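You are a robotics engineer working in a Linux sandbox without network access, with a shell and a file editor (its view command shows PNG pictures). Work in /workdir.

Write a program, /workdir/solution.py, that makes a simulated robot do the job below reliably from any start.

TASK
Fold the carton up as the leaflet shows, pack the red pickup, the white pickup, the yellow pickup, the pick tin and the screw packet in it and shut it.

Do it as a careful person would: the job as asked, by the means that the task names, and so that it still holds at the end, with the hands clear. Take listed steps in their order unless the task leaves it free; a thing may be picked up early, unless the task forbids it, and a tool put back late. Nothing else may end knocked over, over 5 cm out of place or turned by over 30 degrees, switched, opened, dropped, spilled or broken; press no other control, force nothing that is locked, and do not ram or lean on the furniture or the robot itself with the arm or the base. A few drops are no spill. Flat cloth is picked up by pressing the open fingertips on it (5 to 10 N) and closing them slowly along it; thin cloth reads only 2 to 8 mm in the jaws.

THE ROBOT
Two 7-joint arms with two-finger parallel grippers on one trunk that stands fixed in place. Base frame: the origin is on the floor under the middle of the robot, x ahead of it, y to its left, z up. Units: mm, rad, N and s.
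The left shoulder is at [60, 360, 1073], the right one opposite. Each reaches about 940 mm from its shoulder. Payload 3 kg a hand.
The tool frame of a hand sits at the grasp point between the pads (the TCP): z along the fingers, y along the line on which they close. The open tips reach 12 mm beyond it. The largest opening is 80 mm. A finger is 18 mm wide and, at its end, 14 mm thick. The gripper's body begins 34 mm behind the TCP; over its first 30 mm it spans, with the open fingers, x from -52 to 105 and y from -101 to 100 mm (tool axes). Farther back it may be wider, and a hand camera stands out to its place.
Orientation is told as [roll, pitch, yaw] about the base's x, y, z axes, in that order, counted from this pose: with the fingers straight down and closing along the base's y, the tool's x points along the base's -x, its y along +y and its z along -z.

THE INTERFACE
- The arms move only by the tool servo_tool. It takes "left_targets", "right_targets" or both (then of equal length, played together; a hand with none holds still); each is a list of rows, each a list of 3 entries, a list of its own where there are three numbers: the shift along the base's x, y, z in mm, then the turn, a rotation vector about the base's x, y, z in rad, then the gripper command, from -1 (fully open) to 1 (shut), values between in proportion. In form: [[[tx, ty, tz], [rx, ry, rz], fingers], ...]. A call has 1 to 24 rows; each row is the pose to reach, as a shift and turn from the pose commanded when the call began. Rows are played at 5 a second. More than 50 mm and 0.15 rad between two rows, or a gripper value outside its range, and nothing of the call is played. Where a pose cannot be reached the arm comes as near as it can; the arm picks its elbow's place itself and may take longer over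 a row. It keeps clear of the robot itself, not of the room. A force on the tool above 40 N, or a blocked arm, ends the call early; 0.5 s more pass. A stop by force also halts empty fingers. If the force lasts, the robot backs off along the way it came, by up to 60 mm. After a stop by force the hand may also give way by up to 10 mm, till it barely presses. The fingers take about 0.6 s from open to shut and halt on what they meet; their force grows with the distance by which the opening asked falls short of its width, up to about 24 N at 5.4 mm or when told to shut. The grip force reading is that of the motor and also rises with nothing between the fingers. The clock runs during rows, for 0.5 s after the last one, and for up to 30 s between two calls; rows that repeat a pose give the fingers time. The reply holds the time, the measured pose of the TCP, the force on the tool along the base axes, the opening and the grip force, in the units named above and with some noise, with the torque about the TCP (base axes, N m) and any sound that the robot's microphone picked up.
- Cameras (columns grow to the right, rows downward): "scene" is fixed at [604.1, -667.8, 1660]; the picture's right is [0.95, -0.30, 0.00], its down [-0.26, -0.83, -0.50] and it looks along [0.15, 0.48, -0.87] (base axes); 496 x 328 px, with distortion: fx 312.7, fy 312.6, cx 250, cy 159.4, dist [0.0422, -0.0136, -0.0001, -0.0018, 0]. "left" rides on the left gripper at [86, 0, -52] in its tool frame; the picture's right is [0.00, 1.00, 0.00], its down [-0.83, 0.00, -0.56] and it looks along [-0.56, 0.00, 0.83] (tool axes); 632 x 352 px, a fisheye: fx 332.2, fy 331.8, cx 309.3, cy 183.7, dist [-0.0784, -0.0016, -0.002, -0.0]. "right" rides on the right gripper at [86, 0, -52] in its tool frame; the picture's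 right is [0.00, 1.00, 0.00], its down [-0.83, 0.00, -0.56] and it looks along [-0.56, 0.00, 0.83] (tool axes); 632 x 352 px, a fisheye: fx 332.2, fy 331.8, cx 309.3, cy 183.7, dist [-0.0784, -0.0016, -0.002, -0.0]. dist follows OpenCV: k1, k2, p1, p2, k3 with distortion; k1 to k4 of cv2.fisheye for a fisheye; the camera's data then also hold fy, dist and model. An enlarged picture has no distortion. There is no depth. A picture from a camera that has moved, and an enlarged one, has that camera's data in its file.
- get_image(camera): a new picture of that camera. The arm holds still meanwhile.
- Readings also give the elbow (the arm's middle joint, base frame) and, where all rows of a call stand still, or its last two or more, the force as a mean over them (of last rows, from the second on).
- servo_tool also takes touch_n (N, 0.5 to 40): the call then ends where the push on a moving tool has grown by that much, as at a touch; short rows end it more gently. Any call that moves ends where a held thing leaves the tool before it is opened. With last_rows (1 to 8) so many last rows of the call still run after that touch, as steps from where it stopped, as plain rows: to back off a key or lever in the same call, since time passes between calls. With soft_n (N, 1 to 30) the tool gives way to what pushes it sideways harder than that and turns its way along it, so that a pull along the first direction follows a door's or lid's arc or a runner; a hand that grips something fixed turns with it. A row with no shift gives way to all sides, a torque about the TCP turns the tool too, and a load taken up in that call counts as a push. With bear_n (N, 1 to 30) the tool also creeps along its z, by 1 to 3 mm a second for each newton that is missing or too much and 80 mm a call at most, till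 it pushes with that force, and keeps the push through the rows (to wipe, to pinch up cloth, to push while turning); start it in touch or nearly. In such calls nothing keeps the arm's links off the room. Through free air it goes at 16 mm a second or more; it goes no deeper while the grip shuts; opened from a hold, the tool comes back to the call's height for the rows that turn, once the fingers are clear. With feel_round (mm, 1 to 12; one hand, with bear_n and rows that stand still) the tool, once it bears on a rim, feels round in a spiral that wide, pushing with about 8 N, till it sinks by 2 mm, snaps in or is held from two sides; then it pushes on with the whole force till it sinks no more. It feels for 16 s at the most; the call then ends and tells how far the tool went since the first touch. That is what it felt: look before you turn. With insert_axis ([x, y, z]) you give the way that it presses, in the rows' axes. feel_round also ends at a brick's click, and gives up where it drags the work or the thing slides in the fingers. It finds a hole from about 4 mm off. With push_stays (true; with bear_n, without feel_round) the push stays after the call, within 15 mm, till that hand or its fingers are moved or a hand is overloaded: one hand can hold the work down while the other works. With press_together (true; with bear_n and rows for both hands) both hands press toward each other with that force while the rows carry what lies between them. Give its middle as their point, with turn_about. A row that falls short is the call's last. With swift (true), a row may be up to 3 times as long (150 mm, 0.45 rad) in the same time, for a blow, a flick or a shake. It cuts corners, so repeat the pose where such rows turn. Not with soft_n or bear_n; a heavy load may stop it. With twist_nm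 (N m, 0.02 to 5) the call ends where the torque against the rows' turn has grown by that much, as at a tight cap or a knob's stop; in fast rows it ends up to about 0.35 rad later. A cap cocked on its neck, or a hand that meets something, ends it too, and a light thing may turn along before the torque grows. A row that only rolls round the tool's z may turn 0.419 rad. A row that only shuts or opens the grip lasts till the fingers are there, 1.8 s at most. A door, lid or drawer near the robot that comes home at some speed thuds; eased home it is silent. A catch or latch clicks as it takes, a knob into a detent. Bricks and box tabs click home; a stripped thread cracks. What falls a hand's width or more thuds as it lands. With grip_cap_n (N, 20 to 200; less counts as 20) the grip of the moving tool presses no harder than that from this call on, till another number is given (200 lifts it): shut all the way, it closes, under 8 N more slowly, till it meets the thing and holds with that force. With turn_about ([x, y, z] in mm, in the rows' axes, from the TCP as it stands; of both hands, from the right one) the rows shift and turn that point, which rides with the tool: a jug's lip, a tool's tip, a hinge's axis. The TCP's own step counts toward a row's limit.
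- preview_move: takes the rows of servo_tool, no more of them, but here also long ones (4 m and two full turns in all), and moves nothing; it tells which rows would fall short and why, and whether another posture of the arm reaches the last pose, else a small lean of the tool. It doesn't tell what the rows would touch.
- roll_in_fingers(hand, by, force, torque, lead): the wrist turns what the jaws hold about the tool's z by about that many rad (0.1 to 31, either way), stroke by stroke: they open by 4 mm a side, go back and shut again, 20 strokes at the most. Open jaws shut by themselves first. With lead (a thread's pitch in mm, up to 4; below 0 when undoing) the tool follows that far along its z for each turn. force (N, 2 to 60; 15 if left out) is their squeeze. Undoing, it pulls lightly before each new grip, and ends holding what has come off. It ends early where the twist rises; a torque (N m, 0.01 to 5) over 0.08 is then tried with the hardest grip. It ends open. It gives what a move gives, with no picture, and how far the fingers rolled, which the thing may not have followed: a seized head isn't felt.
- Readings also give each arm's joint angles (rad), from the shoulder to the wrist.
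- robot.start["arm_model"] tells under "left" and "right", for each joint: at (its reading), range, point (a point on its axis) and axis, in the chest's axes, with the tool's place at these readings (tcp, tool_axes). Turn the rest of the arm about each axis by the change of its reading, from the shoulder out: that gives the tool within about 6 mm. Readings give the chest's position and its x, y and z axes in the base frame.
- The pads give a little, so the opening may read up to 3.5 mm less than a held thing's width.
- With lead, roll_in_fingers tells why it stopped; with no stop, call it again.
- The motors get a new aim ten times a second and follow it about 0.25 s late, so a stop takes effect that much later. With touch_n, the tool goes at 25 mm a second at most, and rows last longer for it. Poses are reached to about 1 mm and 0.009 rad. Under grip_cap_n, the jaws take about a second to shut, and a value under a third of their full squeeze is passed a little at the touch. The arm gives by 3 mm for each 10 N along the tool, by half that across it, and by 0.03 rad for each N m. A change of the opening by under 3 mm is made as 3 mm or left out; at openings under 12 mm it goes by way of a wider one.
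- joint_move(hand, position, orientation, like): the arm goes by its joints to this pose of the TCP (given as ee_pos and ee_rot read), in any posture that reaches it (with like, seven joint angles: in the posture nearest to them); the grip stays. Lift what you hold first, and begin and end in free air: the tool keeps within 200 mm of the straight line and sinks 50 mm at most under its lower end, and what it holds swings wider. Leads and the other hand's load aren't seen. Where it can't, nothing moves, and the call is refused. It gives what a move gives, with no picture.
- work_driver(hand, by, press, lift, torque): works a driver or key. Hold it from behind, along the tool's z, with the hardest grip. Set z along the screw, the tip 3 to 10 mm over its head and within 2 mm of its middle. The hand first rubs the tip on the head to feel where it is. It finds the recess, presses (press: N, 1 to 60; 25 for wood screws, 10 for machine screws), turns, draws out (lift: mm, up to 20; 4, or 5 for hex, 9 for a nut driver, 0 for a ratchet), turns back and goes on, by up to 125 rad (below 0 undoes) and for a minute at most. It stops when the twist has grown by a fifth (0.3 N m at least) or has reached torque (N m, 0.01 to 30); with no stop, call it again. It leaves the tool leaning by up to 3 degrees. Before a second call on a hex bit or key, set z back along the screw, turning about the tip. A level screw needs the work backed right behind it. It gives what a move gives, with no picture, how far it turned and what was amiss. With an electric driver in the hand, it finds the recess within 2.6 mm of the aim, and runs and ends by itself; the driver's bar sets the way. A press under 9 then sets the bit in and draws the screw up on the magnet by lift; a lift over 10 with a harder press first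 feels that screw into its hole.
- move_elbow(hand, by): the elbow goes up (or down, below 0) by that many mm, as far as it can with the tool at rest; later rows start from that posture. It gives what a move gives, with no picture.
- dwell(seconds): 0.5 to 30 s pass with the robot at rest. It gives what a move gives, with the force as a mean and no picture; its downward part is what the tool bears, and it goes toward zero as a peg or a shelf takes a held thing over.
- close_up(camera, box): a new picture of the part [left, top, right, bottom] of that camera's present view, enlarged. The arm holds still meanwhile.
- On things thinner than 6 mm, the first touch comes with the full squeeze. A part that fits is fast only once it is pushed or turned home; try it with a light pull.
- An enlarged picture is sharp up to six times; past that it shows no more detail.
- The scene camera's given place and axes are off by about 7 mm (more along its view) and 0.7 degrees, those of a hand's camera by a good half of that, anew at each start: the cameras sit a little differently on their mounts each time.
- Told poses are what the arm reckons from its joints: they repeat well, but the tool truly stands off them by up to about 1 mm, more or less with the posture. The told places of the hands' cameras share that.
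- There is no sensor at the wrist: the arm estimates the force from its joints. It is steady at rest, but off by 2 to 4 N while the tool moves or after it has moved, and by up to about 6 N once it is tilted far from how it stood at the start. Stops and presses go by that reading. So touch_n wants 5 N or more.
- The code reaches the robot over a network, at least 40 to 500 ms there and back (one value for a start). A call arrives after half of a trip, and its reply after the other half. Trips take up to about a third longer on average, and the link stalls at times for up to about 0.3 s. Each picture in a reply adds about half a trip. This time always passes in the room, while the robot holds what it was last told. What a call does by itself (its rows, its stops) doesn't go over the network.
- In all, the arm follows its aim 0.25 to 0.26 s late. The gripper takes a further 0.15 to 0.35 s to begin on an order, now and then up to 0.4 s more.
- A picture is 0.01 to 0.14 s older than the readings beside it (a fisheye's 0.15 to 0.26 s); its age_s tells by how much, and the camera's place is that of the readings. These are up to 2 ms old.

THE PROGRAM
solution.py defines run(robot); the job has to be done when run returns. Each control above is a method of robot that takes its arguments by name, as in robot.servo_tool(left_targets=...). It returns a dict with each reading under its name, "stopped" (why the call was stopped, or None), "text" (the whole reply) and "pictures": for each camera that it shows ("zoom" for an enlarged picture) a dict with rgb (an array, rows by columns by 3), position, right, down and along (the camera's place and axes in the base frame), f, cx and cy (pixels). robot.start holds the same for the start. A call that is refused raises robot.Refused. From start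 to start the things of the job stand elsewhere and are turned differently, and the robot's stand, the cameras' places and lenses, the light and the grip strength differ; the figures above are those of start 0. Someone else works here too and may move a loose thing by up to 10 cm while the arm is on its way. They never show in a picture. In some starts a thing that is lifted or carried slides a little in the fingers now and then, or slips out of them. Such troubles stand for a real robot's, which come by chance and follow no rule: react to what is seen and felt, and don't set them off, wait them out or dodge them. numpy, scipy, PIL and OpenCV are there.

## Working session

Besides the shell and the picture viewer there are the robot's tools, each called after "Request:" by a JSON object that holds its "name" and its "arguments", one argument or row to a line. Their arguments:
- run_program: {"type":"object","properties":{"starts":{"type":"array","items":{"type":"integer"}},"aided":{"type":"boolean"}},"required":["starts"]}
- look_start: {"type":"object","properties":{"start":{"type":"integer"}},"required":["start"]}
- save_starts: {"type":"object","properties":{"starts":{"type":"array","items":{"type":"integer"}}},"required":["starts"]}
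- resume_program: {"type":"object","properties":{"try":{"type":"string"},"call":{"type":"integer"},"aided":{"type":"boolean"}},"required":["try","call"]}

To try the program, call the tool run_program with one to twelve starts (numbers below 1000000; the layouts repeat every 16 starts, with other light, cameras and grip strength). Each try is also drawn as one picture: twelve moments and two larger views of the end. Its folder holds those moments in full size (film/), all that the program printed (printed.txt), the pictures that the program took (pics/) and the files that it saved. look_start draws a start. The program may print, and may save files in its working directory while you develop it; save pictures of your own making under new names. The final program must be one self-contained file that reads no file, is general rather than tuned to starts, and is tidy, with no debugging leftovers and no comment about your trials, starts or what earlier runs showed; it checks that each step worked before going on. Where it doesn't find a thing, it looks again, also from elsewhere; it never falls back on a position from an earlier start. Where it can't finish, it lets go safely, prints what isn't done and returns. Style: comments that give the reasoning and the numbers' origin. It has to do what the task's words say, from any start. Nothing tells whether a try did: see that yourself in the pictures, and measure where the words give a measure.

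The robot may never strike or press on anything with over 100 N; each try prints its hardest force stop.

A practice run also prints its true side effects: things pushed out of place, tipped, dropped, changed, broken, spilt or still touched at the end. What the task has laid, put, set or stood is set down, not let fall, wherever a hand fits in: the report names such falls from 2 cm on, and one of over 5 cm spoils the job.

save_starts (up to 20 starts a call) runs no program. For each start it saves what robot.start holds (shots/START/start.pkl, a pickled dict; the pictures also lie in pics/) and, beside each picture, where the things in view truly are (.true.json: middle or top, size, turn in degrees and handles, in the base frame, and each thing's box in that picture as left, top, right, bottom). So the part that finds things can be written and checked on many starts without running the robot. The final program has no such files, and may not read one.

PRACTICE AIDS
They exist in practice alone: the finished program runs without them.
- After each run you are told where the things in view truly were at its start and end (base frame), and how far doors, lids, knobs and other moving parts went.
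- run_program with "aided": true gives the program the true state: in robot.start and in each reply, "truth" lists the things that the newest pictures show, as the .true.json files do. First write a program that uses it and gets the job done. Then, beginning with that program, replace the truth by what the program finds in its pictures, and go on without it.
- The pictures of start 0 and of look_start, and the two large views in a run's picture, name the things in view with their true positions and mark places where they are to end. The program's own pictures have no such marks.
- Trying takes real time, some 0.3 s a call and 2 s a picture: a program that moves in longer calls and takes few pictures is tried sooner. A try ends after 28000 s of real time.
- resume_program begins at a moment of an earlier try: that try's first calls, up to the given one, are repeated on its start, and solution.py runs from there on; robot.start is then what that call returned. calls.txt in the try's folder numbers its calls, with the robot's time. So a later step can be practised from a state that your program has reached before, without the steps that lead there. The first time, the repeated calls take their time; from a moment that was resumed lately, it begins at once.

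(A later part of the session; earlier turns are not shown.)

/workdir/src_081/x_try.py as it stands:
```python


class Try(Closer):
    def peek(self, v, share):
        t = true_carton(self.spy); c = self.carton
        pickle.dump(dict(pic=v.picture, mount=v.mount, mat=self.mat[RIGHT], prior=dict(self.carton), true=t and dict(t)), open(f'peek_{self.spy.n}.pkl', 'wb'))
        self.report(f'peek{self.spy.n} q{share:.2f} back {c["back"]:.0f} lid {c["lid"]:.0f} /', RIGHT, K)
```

```bash
cd /workdir && cat src/g_lid.py
```

```text
def along(angle):
    """The way out along the back wall, lid or flap at this elevation, in the carton frame."""
    return vec(0, -cos(angle), sin(angle))


class LidFolder(TrayFolder):
    """Steps 7 and 8 of the leaflet. The left hand holds the tray by its front wall, and the right one folds."""

    # High on the wall, so that the hand's body clears the things beyond it when the tray is tilted.
    PINCH, PINCH_AXES = (0, 83.5, 44), pointing(0, -8)

    def on_lid(self, back, lid, s, x=0, inside=0):
        """The point s along the lid and so far off its middle plane, with the back wall and the lid at these angles."""
        return self.carton.place(*(vec(x, -HALF, CARD / 2) + WALL * along(back) + s * along(back + lid)
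                                   + inside * along(back + lid + 90)))

    def holds_tray(self):
        return self.hands.opening[LEFT] == 0 and 3 < self.hands.width(LEFT) < 13      # three layers of card

    def tray_place(self, yaw=0, inset=98):
        """Wholly on the table, and as near to the things as there is room for at this turn."""
        return self.laid_at(inset, min(self.room - 105 - HALF * abs(sin(yaw)), -130), yaw)

    def slide_tray(self, goal):
        self.hands.go(LEFT, to(goal.place(*self.PINCH), goal.axes @ self.PINCH_AXES, mm=15, deg=3))
        self.carton = goal

    def take_tray(self):
        if self.holds_tray():
            return
        self.hands.set_elbow(RIGHT, 0.1)
        self.observe(LEFT, *self.LOOKS[LEFT], {'back': (0, 60)})
        tcp = self.carton.place(*self.PINCH)
        self.hands.travel(LEFT, tcp + UP * 35, self.carton.axes @ self.PINCH_AXES, 34, self.height(110))
        self.hands.go(LEFT, to(tcp, mm=12), to(opening=0, wait=0.8))
        if not self.holds_tray():
            raise Trouble('the front wall is not in the fingers')
        self.slide_tray(self.tray_place())

    def leave_tray_at(self, goal):
        self.take_tray()
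        self.slide_tray(goal)
        self.hands.go(LEFT, to(opening=30, wait=0.6), to(self.hands.tcp[LEFT] + UP * 60, mm=15))

    def lid_part_stands(self, crease, least, yaw=0, x=0, lowest=-2):
        """Look down on the lid from above x, with the tray turned so that the mat shows behind the part."""
        self.take_tray()
        self.slide_tray(self.tray_place(yaw))
        self.observe(RIGHT, (x, -190, 270), (90, 0, 20), {'back': (-2, 60)} | {crease: (lowest, 104)}, over=220)
        return self.carton[crease] > least

    # -- step 7: the back wall

    def pinch_ear(self, s):
        """Squeeze a back ear against its side. One that stood short of square would jam the back wall."""
        axes = self.axes(90, 0, -18)
        crease = self.carton.place(s * HALF, BACK_EAR, 22)
        straight, inward = -self.carton.axes[:, 1], -s * self.carton.axes[:, 0]

        def pose(angle, gap=0):
            touch = 36 * swing(straight, inward, angle) + (CARD / 2 + gap) * swing(straight, inward, angle - 90)
            inner = touch @ inward - np.interp(angle, (80, 100), (FINGER, 0))       # the inner finger's pad
            outer = -CARD / 2 - np.interp(angle, (100, 125), (12, 0))
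            tip = crease + straight * (touch @ straight + 8) + inward * (inner + outer) / 2
            return tip - axes[:, 2] * TIP, axes, inner - outer

        now = min(self.carton['back ear', s] - 10, 68)
        tcp, _, opening = pose(now, 6)
        self.hands.travel(RIGHT, tcp - axes[:, 2] * 45, axes, opening, self.height(120))
        self.hands.go(RIGHT, to(tcp, mm=15), *[to(*pose(a), mm=6) for a in np.linspace(now, 125, 9)],
                      *[to(*pose(a), mm=4) for a in np.linspace(125, 162, 5)[1:]], to(wait=3),
                      *[to(*pose(a), mm=8) for a in np.linspace(162, 80, 7)[1:]], to(pose(80)[0] - axes[:, 2] * 60))
        self.carton['back ear', s] = 93

    def raise_back(self, _):
        """Tilt the tray, so that a finger gets under the flap's end; then swing the back wall up by it."""
        axes = self.axes(90, 0, -45)
        tip = axes @ vec(-HALF_FINGER, 0, TIP)
        edge, across = self.carton.place(0, HALF + CARD / 2, 0), self.carton.axes[:, 0]
        held, held_axes = self.hands.tcp[LEFT], self.hands.axes[LEFT]

        def tilted(angle):
            tilt = turn(-across * angle)
            return to(edge + tilt @ (held - edge), tilt @ held_axes, deg=2.3)

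        def under(back, lid, s=183):
            return to(self.on_lid(back, lid, s, 20, -CARD / 2) - tip, mm=12)

        self.hands.travel(RIGHT, self.carton.place(20, -370, 50) - tip, axes, 0, self.height(150))
        self.hands.go(LEFT, *[tilted(a) for a in (5, 10, 15, 20)])
        self.report('tilt', RIGHT, ('back', 'lid', 'flap'))
        self.hands.go(RIGHT, to(self.carton.place(20, -305, 70) - tip, mm=20),
                      to(self.carton.place(20, -296, 98) - tip, mm=10))
        self.report('under', RIGHT, ('back', 'lid', 'flap'))
        self.hands.together({LEFT: [tilted(a) for a in (15, 10, 5, 0)],
                             RIGHT: [to(self.hands.tcp[RIGHT] + (under(24, 3)[0] - self.hands.tcp[RIGHT]) * k / 4)
                                     for k in (1, 2, 3, 4)]})
        self.report('level', RIGHT, ('back', 'lid', 'flap'))
        self.hands.go(RIGHT, *[under(a, 3 + a / 9) for a in np.linspace(32, 88, 8)], to(wait=3))
        self.report('up', RIGHT, ('back', 'lid', 'flap'))
        self.hands.go(RIGHT, *[under(a, 3) for a in np.linspace(88, 26, 8)], to(under(26, 3)[0] - axes[:, 2] * 60))
        self.carton['back'] = 36

    def fold_back(self):
        def square(ear):
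            self.take_tray()
            self.observe(RIGHT, *self.LOOKS[RIGHT], {ear: (56, 110)})
            return self.carton[ear] > 88

        for s in (NEAR, FAR):
            self.achieve('squaring a back ear', lambda: square(('back ear', s)), lambda _: self.pinch_ear(s))
        self.achieve('raising the back wall', lambda: self.lid_part_stands('back', 22), self.raise_back)

    # -- step 8: the wings and the flap

    def twist_wing(self, s):
        """Take a wing by its corner, from the lid's free end, and turn it up as far as the hand's body lets it."""
        back, lid = self.carton['back'], self.carton['lid']
        ahead, inside = (self.carton.axes @ along(back + lid + a) for a in (0, 90))

        def pose(angle):
            out = swing(s * self.carton.axes[:, 0], inside, angle)
            z, x = -swing(ahead, out, 25), -s * swing(out, -ahead, 25)
            return self.on_lid(back, lid, 135, s * 82) + 33 * out, np.array([x, np.cross(z, x), z]).T

        now = self.carton['wing', s]
        tcp, axes = pose(now)
        self.hands.travel(RIGHT, tcp - axes[:, 2] * 55, axes, 50, self.height(240))
        self.hands.go(RIGHT, to(tcp, mm=15), to(opening=0, wait=0.8))
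        self.report('grip', RIGHT, ('back', 'lid', ('wing', s)))
        self.hands.go(RIGHT, *[to(*pose(a), deg=6) for a in np.linspace(now, 110, 11)[1:]], to(wait=2))
        self.report('turned', RIGHT, ('back', 'lid', ('wing', s)))
        tcp, axes = pose(58)
        self.hands.go(RIGHT, *[to(*pose(a), deg=6) for a in np.linspace(110, 58, 6)[1:]], to(opening=24, wait=0.6),
                      to(tcp - axes[:, 2] * 60, mm=20))
        self.carton['wing', s] = 58

    def press_wing(self, s):
        """One finger pins the lid to the table, and the hand turns about it till the other has laid the wing over."""
        span = OPEN + FINGER        # from the outer edge of the one fingertip to the inner edge of the other

        def pose(angle, back=0, lid=0, push=0, gap=0):
            reach = np.interp(angle, (60, 100, 150, 170), (31, 32, 34, 42))
            x = 82 + reach * cos(angle) + CARD / 2 * sin(angle) + gap + np.interp(angle, (50, 108), (9, 0)) - 25
            z = reach * sin(angle) - CARD / 2 * cos(angle) - CARD / 2 + push * 0.1
            y = unit(vec(s * x, math.sqrt(max(span ** 2 - x ** 2 - z ** 2, 20 ** 2)), z)) * -s
            level = unit(np.cross(UP, y))
            x_axis = swing(level, np.cross(y, level), 6)
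            axes = self.carton.axes @ turn(-EX * (back + lid)) @ np.array([x_axis, y, np.cross(x_axis, y)]).T
            pin = self.on_lid(back, lid, 154, s * 25, CARD / 2 - push * GIVE)
            return pin - axes @ vec(-HALF_FINGER, s * (OPEN / 2 + FINGER), TIP), axes

        now, back, lid = max(self.carton['wing', s], 52), self.carton['back'], self.carton['lid']
        tcp, axes = pose(now, back, lid, gap=4)
        self.hands.travel(RIGHT, tcp - axes[:, 2] * 50, axes, OPEN, self.height(240))
        self.hands.go(RIGHT, *[to(*pose(now, back * k, lid * k, gap=4), mm=12) for k in np.linspace(1, 0.05, 7)],
                      to(*pose(now, push=16, gap=4), mm=2))
        self.report('pinned', RIGHT, ('back', 'lid', ('wing', s)))
        for part in ((now, 90), (90, 120), (120, 150), (150, 170)):
            self.hands.go(RIGHT, *[to(*pose(a, push=16), mm=4, deg=3) for a in np.linspace(*part, 4)])
            self.report(part[1], RIGHT, ('back', 'lid', ('wing', s)))
        self.hands.go(RIGHT, to(wait=3), *[to(*pose(a, push=16), deg=5) for a in np.linspace(170, 80, 8)],
                      *[to(*pose(80, a), mm=12) for a in np.linspace(0, 12, 3)])
        self.hands.go(RIGHT, to(self.hands.tcp[RIGHT] - self.hands.axes[RIGHT][:, 2] * 55))
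        self.carton.update({('wing', s): 96, 'back': 2})

    def bend_flap(self, _):
        """Take the flap and bend it. It is left short of square, so that it rubs in the box and holds the lid shut."""
        def pose(back, lid, flap):
            tcp = self.on_lid(back, lid, LID, 25) + self.carton.axes @ along(back + lid + flap) * 34
            return tcp, self.axes(0, 0, back + lid + flap - 90)

        now = vec(*(self.carton[name] for name in ('back', 'lid', 'flap')))
        tcp, axes = pose(*now)
        self.hands.travel(RIGHT, tcp - axes[:, 2] * 55, axes, 50, self.height(240))
        self.hands.go(RIGHT, to(tcp, mm=15), to(opening=0, wait=0.8))
        self.report('grip', RIGHT, ('back', 'lid', 'flap'))
        # The lid comes down a little meanwhile, or the wrist would lean into the left hand.
        bent, rest = vec(24, 0, 104), vec(36, 0, 56)
        self.hands.go(RIGHT, *[to(*pose(*k), mm=12) for k in np.linspace(now, bent, 13)], to(wait=3))
        self.report('bent', RIGHT, ('back', 'lid', 'flap'))
        tcp, axes = pose(*rest)
        self.hands.go(RIGHT, *[to(*pose(*k), mm=12) for k in np.linspace(bent, rest, 9)], to(opening=24, wait=0.6),
                      to(tcp - axes[:, 2] * 50, mm=20))
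        self.carton.update(back=34, flap=56)

    def start_wings(self):
        for s, yaw in ((FAR, -22), (NEAR, 20)):     # turned, the far wing comes within reach
            self.achieve('starting a wing', lambda: self.lid_part_stands(('wing', s), 48, yaw, 50 * s),
                         lambda _: self.twist_wing(s))

    def fold_wings(self):
        for s, yaw in ((NEAR, 20), (FAR, 0)):
            self.achieve('folding a wing in', lambda: self.lid_part_stands(('wing', s), 89, yaw, -20 * s, 40),
                         lambda _: self.press_wing(s))

    def fold_flap(self):
        self.achieve('raising the back wall again', lambda: self.lid_part_stands('back', 22), self.raise_back)
        self.achieve('bending the flap', lambda: self.lid_part_stands('flap', 45), self.bend_flap)
```

```bash
cd /workdir && cat src/h_pack.py src/i_shut.py src/j_job.py src/x_try.py
```

```text
# ---------------------------------------------------------------- the things to pack

class Thing:
    """Its hues (None: white), the size of its top, and where and at which yaw of the hand it is set in the tray."""

    def __init__(self, name, hues, length, width, slot, yaw=-90):
        self.name, self.hues, self.length, self.width = name, hues, length, width
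        self.slot, self.yaw = slot, yaw
        self.round = length == width

    def patterns(self, patch, yaw):
        """Weights that average a top view over its top, and over a rim round that, when it is turned by yaw."""
        x, y, _ = np.moveaxis(abs(patch @ turn(UP * yaw)), -1, 0)
        past_end, past_side = x - self.length / 2, y - self.width / 2
        beyond = np.hypot(x, y) - self.width / 2 if self.round else np.maximum(past_end, past_side)
        rim = (beyond > 3) & (beyond < 12)
        # The ends weigh as much as the sides, so that a long strip such as the table's border doesn't match.
        top, ends, sides = (np.float32(part / part.sum()) for part in (beyond < 0, rim & (past_end > past_side),
                                                                       rim & (past_end <= past_side)))
        return top, (ends + sides) / 2


# The slots leave a finger's room beside each thing, and keep clear of where the wings and the flap come down.
# The tin's is the farthest from the left shoulder, so there the hand is turned to be able to lean toward that.
THINGS = [Thing('red pickup', (-14, 17), 70, 17.5, (-45, 22)),
          Thing('white pickup', None, 70, 17.5, (-5, 22)),
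          Thing('yellow pickup', (32, 72), 70, 17.5, (35, 22)),
          Thing('pick tin', (162, 198), 47, 47, (25, -50), yaw=-50),
          Thing('screw packet', (244, 295), 52, 36, (-40, -49))]
THING_HEIGHT = 16.5
BOARD = 9.0                     # the board that they lie on is this thick
MAT_TINT = (-0.05, -0.035)      # as it reads when white things read white


def find_thing(view, thing, middle, reach):
    """Look for a thing up to `reach` round this point, at its height. Returns its place and turn, or None."""
    step, half = 1.5, 51
    patch = table_grid((-half, half + 1), (-half, half + 1), 0, step)
    grid = table_grid((-reach - half, reach + half), (-reach - half, reach + half), 0, step) + middle
    pixels = view.project(grid)
    seen = sample(view.valid, pixels) > 0.99
    if not seen.any():
        return None
    tint = np.clip(sample(view.tint, pixels) + MAT_TINT, -0.9, 0.9)
    balanced = np.insert((1 + tint) / (1 - tint), 1, 1, -1) * (sample(view.rgb[..., 1], pixels) * seen)[..., None]
    hue, saturation, _ = cv2.split(cv2.cvtColor(np.float32(balanced), cv2.COLOR_RGB2HSV))
    pale = (saturation < 0.22) & (balanced.min(2) > 1.3 * np.median(balanced.min(2)[seen]))     # print, poles, glare
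    if thing.hues is None:
        colours = [pale]
    else:       # yellow differs from card only in being stronger, so it is also looked for at a higher saturation
        fits = (hue - thing.hues[0]) % 360 < thing.hues[1] - thing.hues[0]
        colours = [fits & (saturation > least) for least in (0.17, 0.45)]
    best, found = 0.6, None
    for yaw in [-90] if thing.round else range(-180, 0, 3):
        top, rim = thing.patterns(patch, yaw)
        for colour in colours:
            scores = (cv2.matchTemplate(np.float32(colour | pale), top - 1.5 * rim, cv2.TM_CCORR)
                      * np.minimum(cv2.matchTemplate(np.float32(colour), top, cv2.TM_CCORR) / 0.3, 1))
            _, score, _, (column, row) = cv2.minMaxLoc(cv2.GaussianBlur(scores, (0, 0), 1))
            if score > best:
                best, found = score, (grid[row + len(patch) // 2, column + len(patch) // 2], yaw)
    global LAST; LAST = best
    return found


class Packer(LidFolder):
    """Step 9 of the leaflet. The left hand packs, and the right one keeps its camera on the tray."""

    GRIP_AT = 4.5           # the fingertips stay this far over a thing's foot, so that the palm clears the walls

    def __init__(self, robot):
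        super().__init__(robot)
        self.seen_at = {}       # thing -> its place and turn

    def look_for(self, things):
        """Look over the table from above, part by part, till these things are found."""
        for thing in things:
            self.seen_at.pop(thing, None)
        for x, y in ((190, 170), (190, 20), (130, -130), (190, 320), (300, 170), (80, 120)):
            view = self.view_from(LEFT, self.front.place(x, y, 230), self.front.axes @ pointing(-90, 0, -15))
            for thing in things:
                found = thing not in self.seen_at and find_thing(view, thing, self.front.place(x, y - 40, 20), 230)
                if found:
                    self.seen_at[thing] = found
            if all(thing in self.seen_at for thing in things):
                return

    def sight(self, thing):
        """Look at a thing from right above. It may have been moved since it was last seen, or have been dropped."""
        for _ in range(4):
            if thing not in self.seen_at:
                self.look_for([thing])
            if thing not in self.seen_at:
                break
            place, yaw = self.seen_at.pop(thing)
            beyond = max(reach_of(place) - UPRIGHT_REACH, 0)
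            over = place - unit((place - SHOULDER[LEFT]) * (1, 1, 0)) * beyond + UP * 80
            found = find_thing(self.view_from(LEFT, over, pointing(yaw), over=90), thing, place, 90)
            if found:
                self.seen_at[thing] = found
                if np.linalg.norm(found[0] - place) < 25 and abs(wrap(found[1] - yaw, 180)) < 30:
                    return found
        raise Trouble('it was not found')

    def in_tray(self, place):
        return (place - self.carton.place(0, 0, 0)) @ self.carton.axes

    def lies_packed(self, thing):
        """In the tray, and clear of where the wings (|x| over 75) and the flap (y over 72) come down?"""
        place, yaw = self.sight(thing)
        middle = self.in_tray(place)
        extent = abs(turn(UP * (yaw - self.carton['yaw']) * (not thing.round))) @ vec(thing.length, thing.width, 0) / 2
        self.note(thing, middle)
        return abs(middle[0]) + extent[0] < 76 and -88 < middle[1] - extent[1] and middle[1] + extent[1] < 70

    def pull_nearer(self, thing, attempt):
        """Hook two leaning fingers behind a thing that is too far off to grip, and slide it nearer."""
        place, yaw = self.seen_at[thing]
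        x, y, _ = place - SHOULDER[LEFT]
        heading = bearing = math.degrees(math.atan2(y, x))
        if thing.round:         # cradled between the fingers, which then needn't reach right round it
            behind, opening = 10, thing.width - 5
        else:
            quarters = round((bearing - yaw) / 90)
            heading = yaw + 90 * quarters
            behind, opening = (thing.width / 2, 20) if quarters % 2 else (thing.length / 2, 0)
        way = swing(EX, EY, heading)
        axes = pointing(heading - 180, *(way[:2] * -40))
        # Catching just its top 6 mm saves reach; every other time go deeper, in case it lies beside the board.
        depth = 13 if attempt % 2 else 6
        start = (vec(*place[:2], self.height(BOARD + THING_HEIGHT - depth)) + way * (behind + depth * 0.85 + 5)
                 - leading(axes, -UP, opening))
        pull = (reach_of(place) - UPRIGHT_REACH + 12) / cos(heading - bearing)
        self.hands.travel(LEFT, start + UP * 14 - way * 6, axes, opening, self.height(70))
        self.hands.go(LEFT, to(start + UP * 9, mm=4), to(start, mm=2), to(start - way * 10, mm=3),
                      to(start - way * (pull + 5), mm=6), to(start - way * pull + UP * 3, mm=3),
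                      to(start - way * pull + UP * 50, mm=15))
        self.seen_at[thing] = place - way * pull, yaw

    def feel_down(self, slow_from):
        """Lower the left hand till it touches, gently from that height of its tips on. Returns their height."""
        (x, y, _), tips = self.hands.tcp[LEFT], leading(self.hands.axes[LEFT], -UP)[2]
        legs = [to(vec(x, y, self.height(z) - tips), mm=mm) for z, mm in ((slow_from, 5), (-6, 2))
                if self.height(z) - tips < self.hands.tcp[LEFT][2]]
        self.hands.go(LEFT, *legs, touch_n=7)
        return self.hands.tcp[LEFT][2] + tips - self.height(0)

    def holds(self, thing):
        return thing.width - 5 < self.hands.width(LEFT) < thing.width + 5

    def set_down(self, thing):
        self.feel_down(CARD + self.GRIP_AT + 12)
        self.report('down', LEFT, ())
        self.loaded.clear()
        self.hands.go(LEFT, to(opening=self.hands.width(LEFT) + 9, wait=0.8),
                      to(self.hands.tcp[LEFT] + UP * 20, mm=8), to(self.hands.tcp[LEFT] + UP * 70, mm=25))

    def packing_place(self):
        """If the table stands far off, the tray is left to overhang it a little, so that the slots are in reach."""
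        return self.tray_place(inset=np.clip(630 - self.front['x'], 72, 98))

    def tray_in_place(self):
        self.observe(RIGHT, (0, -260, 250), (90, 0, 0), {'back': (10, 60)}, over=250)
        goal = self.packing_place()
        return (np.linalg.norm(self.in_tray(goal.place(0, 0, 0))) < 15
                and abs(wrap(self.carton['yaw'] - goal['yaw'])) < 8)

    def carry_in(self, thing):
        # It is taken with the lean that its slot needs, so that it stays level all the way.
        place, yaw = self.seen_at[thing]
        upright = pointing(0, *lean_to_reach(self.carton.place(*thing.slot, 0)) @ turn(UP * thing.yaw)[:2, :2])
        axes = turn(UP * yaw) @ upright
        self.hands.travel(LEFT, vec(*place[:2], self.height(BOARD + THING_HEIGHT + TIP + 8)), axes, thing.width + 20,
                          self.height(90))
        foot = self.feel_down(BOARD + 8)
        self.report(f'foot {foot:.1f}', LEFT, ())
        if foot > BOARD + 5 + THING_HEIGHT / 3:
            raise Trouble('a finger came down on something')
        taken = self.hands.tcp[LEFT] + UP * self.GRIP_AT
        self.hands.go(LEFT, to(taken, mm=3), to(opening=0, wait=1))
        if not self.holds(thing):
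            raise Trouble('it is not in the fingers')
        self.loaded.add(LEFT)
        try:
            if not self.tray_in_place():
                raise Trouble('the tray has been moved')
            # It stays just clear of the other things as long as it can, so that it wouldn't fall far.
            # Over the wall it has 24 mm to spare, in case it has slid or tilted in the fingers.
            low, high = taken[2] + 26 - self.height(0), WALL + CARD + 24 + self.GRIP_AT + TIP
            x, y, _ = (0, 150, 0) if self.in_tray(place)[1] > 150 else self.in_tray(place)
            axes = self.carton.axes @ turn(UP * thing.yaw) @ upright
            self.hands.go(LEFT, to(taken + UP * 26, mm=8), to(self.carton.place(x, y, low), axes, mm=25),
                          to(self.carton.place(x, y, high), mm=25), to(self.carton.place(*thing.slot, high), mm=25))
        except Trouble:
            self.hands.travel(LEFT, taken + UP * 8, turn(UP * yaw) @ upright, 0, self.hands.tcp[LEFT][2])
            self.set_down(thing)
            raise
        if not self.holds(thing):
            self.loaded.clear()
            del self.seen_at[thing]
            raise Trouble('it slipped out of the fingers')
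        self.set_down(thing)
        self.seen_at[thing] = self.carton.place(*thing.slot, 20), wrap(self.carton['yaw'], 180) - 90

    def note(self, thing, middle):
        pass

    def pack(self):
        def is_packed(thing):
            self.achieve('standing the tray in reach', self.tray_in_place,
                         lambda _: self.leave_tray_at(self.packing_place()))
            return self.lies_packed(thing)

        def fetch(thing, attempt):
            if reach_of(self.seen_at[thing][0]) > UPRIGHT_REACH + 5:
                self.pull_nearer(thing, attempt)
            else:
                self.carry_in(thing)

        self.leave_tray_at(self.packing_place())
        self.tray_in_place()
        self.look_for(THINGS)
        # In the order named, but what has to be pulled nearer waits till the way is clear for it.
        # The second round finds what a later thing may have knocked aside.
        order = sorted(THINGS, key=lambda t: max(reach_of(self.seen_at[t][0]), UPRIGHT_REACH + 5)
                       if t in self.seen_at else np.inf)
        for thing in order * 2:
            self.achieve(f'packing the {thing.name}', lambda: is_packed(thing), lambda n: fetch(thing, n), tries=7)


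class Closer(Packer):
    """The last steps of the leaflet: the lid comes over, its wings go inside the sides and its flap inside the front.

    `gape` is how far the lid still stands off level.
    """

    FORK = 76           # the right hand's opening; it never changes in touch with the lid, which would walk the box

    def against_lid(self, back, lid, s, x, yaw, lean):
        """The right hand with the tip of one finger on the lid's outer face."""
        axes, inside = self.axes(yaw, 0, lean), self.carton.axes @ along(back + lid + 90)
        corners = np.array([axes @ vec(i, self.FORK / 2 + j, TIP) for i in (-HALF_FINGER, HALF_FINGER)
                            for j in (0, FINGER)])
        touching = corners.mean(0) + inside * ((corners @ inside).max() - corners.mean(0) @ inside)
        return self.on_lid(back, lid, s, x, -CARD / 2) - touching, axes, self.FORK

    def astride(self, gape, gap=1.5):
        """The right hand with one finger on the lid, and one as a stop behind the back wall, `gap` from it.

        The first keeps to one spot of the lid, since it would drag the box along sooner than slide.
        """
        spot = self.on_lid(90, 90 - gape, 70, 0, -CARD / 2)
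        span = self.in_tray(spot)[1] + HALF + CARD / 2 + gap
        axes = self.axes(0, 0, -math.degrees(math.acos(span / self.FORK)))
        return spot - axes @ vec(0, self.FORK / 2, TIP), axes, self.FORK

    def against_flap(self, gape, flap, r, push):
        """The left hand with its fingertips on the flap's outer face, r from its crease."""
        axes, way = self.axes(-90, 0, 20), 180 - gape + flap
        tip = self.on_lid(88, 92 - gape, LID) + self.carton.axes @ (r * along(way) - CARD / 2 * along(way + 90) - EY * push)
        return tip - axes @ vec(-HALF_FINGER, 0, TIP), axes, OPEN

    def gape(self):
        return 180 - self.carton['back'] - self.carton['lid']

    def bring_lid_over(self):
        """The left hand bears on the front wall's outer edge meanwhile, so that the box neither slides nor tips."""
        axes = self.axes(-90, 0, 28)
        tcp = self.carton.place(0, HALF, WALL + CARD) - axes[:, 2] * TIP
        self.hands.travel(LEFT, tcp + UP * 12, axes, OPEN, self.height(110))
        if not self.hands.go(LEFT, to(tcp - UP * 12, mm=1.5), touch_n=6):
            raise Trouble('the front wall was not felt')
        self.hands.go(LEFT, to(self.hands.tcp[LEFT] - UP * 5, mm=2))
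        self.report('steady', LEFT, K)
        # Both fingers raise the lid near its end. Then the hand turns about one of them, which slides down the lid
        # till the other is behind the back wall.
        back, lid = self.carton['back'] - 4, self.carton['lid']
        tcp, axes, _ = self.against_lid(back, lid, 142, -45, 90, -48)
        self.hands.travel(RIGHT, tcp - axes[:, 2] * 50, axes, self.FORK, self.height(260))
        self.hands.go(RIGHT, to(tcp, mm=15), *[to(*self.against_lid(*k, 142, -45, 90, -48), mm=12)
                                               for k in np.linspace((back, lid), (88, 22), 7)])
        self.report('raised', RIGHT, K)
        self.hands.go(RIGHT, *[to(*self.against_lid(88, 22 + 4 * t, 142, -45 * (1 - t), 90 * (1 - t), -48), mm=12)
                               for t in np.linspace(0, 1, 7)],
                      *[to(*self.against_lid(89, 26 + 14 * t, 142 - 72 * t, 0, 0, -48 - 3 * t), mm=8)
                        for t in np.linspace(0, 1, 5)], to(*self.astride(47), mm=2.5, deg=2.3))
        self.report('47', RIGHT, K)
        self.lift_off(LEFT, 8)
        self.hands.go(LEFT, to(self.carton.place(0, 150, 90), self.axes(-90, 0, 20)))

    def tuck_flap(self):
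        """With the lid low, the left hand bends the flap past square, and follows it down behind the front wall."""
        self.hands.go(RIGHT, *[to(*self.astride(gape), mm=3, deg=2.3) for gape in (40, 34, 28, 22)])
        self.report('22', RIGHT, K)
        self.hands.travel(LEFT, *self.against_flap(22, 56, 32, -20), self.height(90))
        self.hands.go(LEFT, *[to(*self.against_flap(22, flap, 32, push), mm=3)
                              for flap, push in ((56, 0), (72, 2), (88, 4), (103, 6))])
        self.report('bent', LEFT, K)
        stages = (17, 101, 33), (13, 98, 24), (10, 92, 17)
        self.hands.together({RIGHT: [to(*self.astride(gape - 1.5), mm=2, deg=1.7) for gape, *_ in stages],
                             LEFT: [to(*self.against_flap(*k, 6), mm=2) for k in stages]})
        self.report('in', RIGHT, K)
        tcp = self.hands.tcp[LEFT]
        self.hands.go(LEFT, to(tcp + self.carton.axes @ vec(0, 25, 4), mm=3), to(tcp + self.carton.axes @ vec(0, 75, 24)))
        self.report('left off', RIGHT, K)

    def close_lid(self, _):
        gape = self.gape()
        if gape > 50:
            self.bring_lid_over()
        else:       # it has stuck part way
            tcp, axes, _ = self.astride(gape + 6, 3)
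            self.hands.travel(RIGHT, tcp - axes[:, 2] * 40, axes, self.FORK, self.height(200))
            self.hands.go(RIGHT, to(tcp, mm=5))
        if gape > 11:       # under that, the flap's end is below the wall's top
            self.tuck_flap()
        self.hands.go(RIGHT, *[to(*self.astride(*k), mm=2, deg=1.7) for k in ((4, 1.5), (0, 2), (-2.5, 3))], to(wait=1))
        self.report('home', RIGHT, K)
        tcp = self.hands.tcp[RIGHT]
        self.hands.go(RIGHT, to(tcp + self.carton.axes @ vec(0, -5, 10), mm=2),
                      to(tcp + self.carton.axes @ vec(0, -15, 70), mm=10))
        self.report('off', RIGHT, K)

    def is_shut(self):
        """Seen from the side, a lid that stands off shows against the mat. It may have sprung back to any angle."""
        self.park(LEFT)
        view = self.view_from(RIGHT, self.carton.place(-70, -20, 260), self.axes(0), over=260)
        self.carton, share = max((self.interpret([view], self.carton.changed({'back': back}), {'lid': (-4, 96)}, ['back'])
                                  for back in (88, 76, 62, 48, 36)), key=lambda result: result[1])
        self.peek(view, share)
        if share < 0.5:
            raise Trouble('the carton does not look as it should')
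        return self.gape() < 3.5

    def shut(self):
        self.leave_tray_at(self.tray_place())
        self.achieve('shutting the lid', self.is_shut, self.close_lid)
        self.park(RIGHT)
K = ('back', 'lid', 'flap', ('wing', NEAR), ('wing', FAR))


class Job(Closer):
    def take_step(self, step):
        """Each step begins by looking at how things stand, so one that has failed can be taken again."""
        try:
            step()
        except Trouble:
            self.let_go()
            step()


class Try(Job):
    def peek(self, v, share):
        t = true_carton(self.spy); c = self.carton
        pickle.dump(dict(pic=v.picture, mount=v.mount, mat=self.mat[RIGHT], prior=dict(self.carton), true=t and dict(t)), open(f'peek_{self.spy.n}.pkl', 'wb'))
        self.report(f'peek{self.spy.n} q{share:.2f} back {c["back"]:.0f} lid {c["lid"]:.0f} /', RIGHT, K)
```

```bash
cd /workdir && cat src/z_dev.py; cat mk; cat pr.sh
```

```text
# ================================================================ dev harness
import pickle, glob, copy, time
import sys,os; sys.path.insert(0,'/workdir'); import coll
QS=0; CL=12; TRACE={}
TN={'front':'front wall','top':'wall top','inner':'inner wall','back':'back wall','lid':'lid','flap':'lid flap'}
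for _s,_n in((NEAR,'right'),(FAR,'left')): TN.update({('side',_s):_n+' side',('front ear',_s):_n+' front ear',('back ear',_s):_n+' back ear',('wing',_s):_n+' lid wing'})
def short(k): return k[:2].upper() if isinstance(k,str) else ''.join(w[0] for w in k[0].split()).upper()+'nf'[k[1]>0]
def qs(r): return ' '.join(h[0].upper()+'['+' '.join('%.2f'%v for v in r[h+'_joint angles'])+']' for h in(LEFT,RIGHT))
def trace(fn,step,keys): TRACE[fn]=step,[k for n in keys.split() for k in TN if short(k)==n]
class Spy:
    def __init__(s,robot): s._r=robot; s.start=robot.start; s.Refused=robot.Refused; s.n=0; s.cl=99; s.w=[]; s.truth={}; s.fresh=set(); s.eat(robot.start)
    def eat(s,r):
        T=[t for t in r.get('truth') or [] if 'centre' in t]
        if T: s.fresh={t['name'] for t in T}
        for t in T: s.truth[t['name']]=t
        if r.get('stopped') and 'asked' not in r['stopped']: print('   STOP',r['stopped'][:110])
        for l in r.get('text','').split('\n'):
            if 'out of reach' in l or 'heard' in l or 'leant' in l: print('   NOTE',l[:170].replace('out of reach, approached as far as the arm can','short'),*([qs(r)] if 'reach' in l else []))
        if s.n and 'left_joint angles' in r:
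            cl=coll.clear(np.array(r['left_joint angles']),r['left_grip_width'],np.array(r['right_joint angles']),r['right_grip_width'])
            if cl[0]<CL and abs(cl[0]-s.cl)>3: print('   near',s.n,*cl)
            s.cl=cl[0]
            w=[h for h in(LEFT,RIGHT) if abs(r[h+'_joint angles'][2])>1.1 or abs(r[h+'_joint angles'][4])>2.3]
            if w!=s.w: s.w=w; print('   wound',s.n,w,qs(r))
        return r
    def __getattr__(s,k):
        f=getattr(s._r,k)
        def g(**kw): s.n+=1; return s.eat(f(**kw))
        return g
def true_carton(spy):
    T=spy.truth
    if 'carton' not in T: return None
    c=T['carton']; d=Carton.flat(*c['centre'][:2],740,wrap(c['yaw']-180))
    for k,n in TN.items():
        if 'carton '+n in T: d[k]=T['carton '+n].get('now',0)
    if 'carton lid' in T:
        q=d.axes.T@(vec(*T['carton lid']['centre'])-d.place(0,0,0)); e=lambda t:vec(0,-cos(t),sin(t))
        d['back']=min(np.arange(-10,100),key=lambda a:np.linalg.norm(vec(0,-86.5,1.5)+49.5*e(a)+81*e(a+d['lid'])-q))
    return d
def dev(Base):
    class Dev(Base):
        show=()
        def __init__(s,robot): s.spy=Spy(robot); s.data=[]; s.saved={}; s.seen=[]; super().__init__(s.spy); s.hook()
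        def hook(s):
            H=s.hands; tg=H.together
            def together(paths,**o):
                import traceback
                w=[f.name for f in traceback.extract_stack()]; k=next((k for k in TRACE if k in w and 'travel' not in w),None)
                if not k or o: return tg(paths,**o)
                step,keys=TRACE[k]; n=len(next(iter(paths.values())))
                for i in range(0,n,step):
                    tg({h:l[i:i+step] for h,l in paths.items()}); s.report(f'{k[:5]}{min(i+step,n)}',list(paths)[-1],keys)
            H.together=together
        def report(s,tag,hand=LEFT,keys=('front','top','inner',('side',NEAR),('side',FAR),('front ear',NEAR),('front ear',FAR))):
            t=true_carton(s.spy); f=lambda v:' '.join('%.0f'%x for x in v)
            print('  ',tag,f'e[{f(s.hands.lag(hand))}] F[{f(s.hands.force(hand))}] w{s.hands.width(hand):.0f}',*([f'{short(k)}{t[k]:.0f}' for k in keys]+['d',f([t[k]-s.carton[k] for k in('x','y','yaw')])] if t else []))
        def note(s,thing,middle):
            t=s.spy.truth.get(thing.name); p,yaw=s.seen_at[thing]
            pickle.dump(dict(pic=s.seen[-1].picture,mount=dict(s.mount[LEFT]),mat=s.mat[LEFT],truth=s.spy.truth,thing=thing.name),open('it%d.pkl'%s.spy.n,'wb'))
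            print(f'  thing{s.spy.n} {thing.name} {p[0]:.0f} {p[1]:.0f} {yaw:.0f} r{reach_of(p):.0f} q{LAST:.2f} in {middle[0]:.0f} {middle[1]:.0f}',*(['err %.1f %.1f %.0f z%.0f tilt%.0f'%(p[0]-t['centre'][0],p[1]-t['centre'][1],0 if thing.round else wrap(yaw-t['yaw'],180),t['centre'][2],t['tilt'])] if t else []))
        def let_go(s):
            print('   RETRY',sys.exc_info()[1]); super().let_go()
        def view(s,hand):
            v=super().view(hand); s.seen.append(v); return v
        def observe(s,hand,point,angles,scans=(),loose=(),**o):
            prior=Carton(s.carton); s.seen=[]
            try: v=super().observe(hand,point,angles,scans,loose,**o)
            finally:
                t=true_carton(s.spy); s.data.append(dict(hand=hand,pics=[x.picture for x in s.seen],mount=dict(s.mount[hand]),mat=s.mat[hand],prior=dict(prior),scans=dict(scans),loose=list(loose),got=dict(s.carton),true=t and dict(t),stage=s.stage))
                pickle.dump(s.data[-1],open('obs%04d.pkl'%s.spy.n,'wb')); s.data.clear()
            c=s.carton; q=fit_carton([v],c,{'x':.01},reaches=(3,))[1]
            print(f'  see{s.spy.n} {hand[0]} q{q:.2f} {c["x"]:.0f} {c["y"]:.0f} {c["yaw"]:.1f}',*(['err',*['%.1f'%(c[k]-t[k]) for k in('x','y','yaw')]] if t else []),*[f'{short(k)}{c[k]:.0f}'+(f'/{t[k]:.0f}' if t else '') for k in [*scans,*loose]],*([qs(s.hands.reading)] if QS else []))
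            return v
        def state(s):
            d={k:v for k,v in s.__dict__.items() if k not in('robot','hands','spy','data','saved','seen','seen_at')}
            d={k:(('C',dict(v)) if isinstance(v,Carton) else v) for k,v in d.items()}
            return copy.deepcopy((d,s.hands.tcp,s.hands.axes,s.hands.opening,s.hands.clicks,s.spy.truth,s.spy.n))
        def key(s): r=s.hands.reading; return (r['clock'],*r['left_ee_pos'],*r['right_ee_pos'])
        def restore(s):
            k0=np.array(s.key()); ds=lambda k:np.linalg.norm((k-k0)*[.3,1,1,1,1,1,1])
            for f in sorted(glob.glob('/workdir/runs/*/ckpt.pkl'),reverse=True):
                D=pickle.load(open(f,'rb')); k=min(D,key=ds)
                if ds(k)<1.2:
                    d,s.hands.tcp,s.hands.axes,s.hands.opening,s.hands.clicks,tr,s.spy.n=D[k]; s.spy.truth={**tr,**s.spy.truth}
                    s.__dict__.update({k:(Carton(v[1]) if isinstance(v,tuple) and v[0]=='C' else v) for k,v in d.items()}); s.pressing=s.pressing if isinstance(s.pressing,dict) else {h:(0,163,CARD) for h in s.pressing}; print('restored',f[14:-9],s.stage); return s.stage
            D=pickle.load(open(f'/workdir/runs/{FROM[0]}/ckpt.pkl','rb')); d,*_,tr,n=[v for v in D.values() if v[0]['stage']==FROM[1]][0]
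            s.spy.truth={**tr,**s.spy.truth}; s.spy.n=FROM[2]
            s.__dict__.update({k:(Carton(v[1]) if isinstance(v,tuple) and v[0]=='C' else v) for k,v in d.items()}); s.pressing={}; s.carton.update(FROM[3]); print('loosely restored'); return s.stage
        def stages(s,names):
            names=names.split()
            if s.hands.reading['clock']>0: r=s.restore(); names=names[names.index(r):] if r in names[:-1] else names
            for n in names:
                s.stage=n; s.saved[s.key()]=s.state(); pickle.dump(s.saved,open('ckpt.pkl','wb')); print(f'== {n} call {s.spy.n} t{s.hands.reading["clock"]:.0f}')
                if n=='end': break
                try: s.take_step(getattr(s,n))
                except Trouble as t: print('TROUBLE',t); break
                if n=='survey': print('   z %.2f'%s.carton['z'],'front %.0f %.1f'%(s.front['x'],s.front['yaw']),'room %.0f'%s.room,[round(float(v),1) for v in s.mount[RIGHT].values()])
                if n=='calibrate_left': print('  ',[round(float(v),1) for v in s.mount[LEFT].values()])
    return Dev
#!/bin/bash
# mk Class "stages"
cd /workdir; cat src/[a-x]_*.py src/z_dev.py > solution.py
cat >> solution.py <<F
def run(robot):
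    ${3:-pass}
    j=dev($1)(robot); j.stages("$2")
    pickle.dump(0,open('done.pkl','wb')); print('-'*2400)
F
#!/bin/bash
# pr.sh [from-pattern] [width] : logs of the newest run(s)
n=$(ls -d /workdir/runs/* | tail -1 | xargs basename | cut -c1-3); n=${R:-$n}
for d in /workdir/runs/${n}_start${S:-*}; do echo "## $(basename $d)"; grep -v '^[.-]*$' $d/printed.txt | sed -n "/${1:-.}/,\$p" | cut -c1-${2:-150}; done
```

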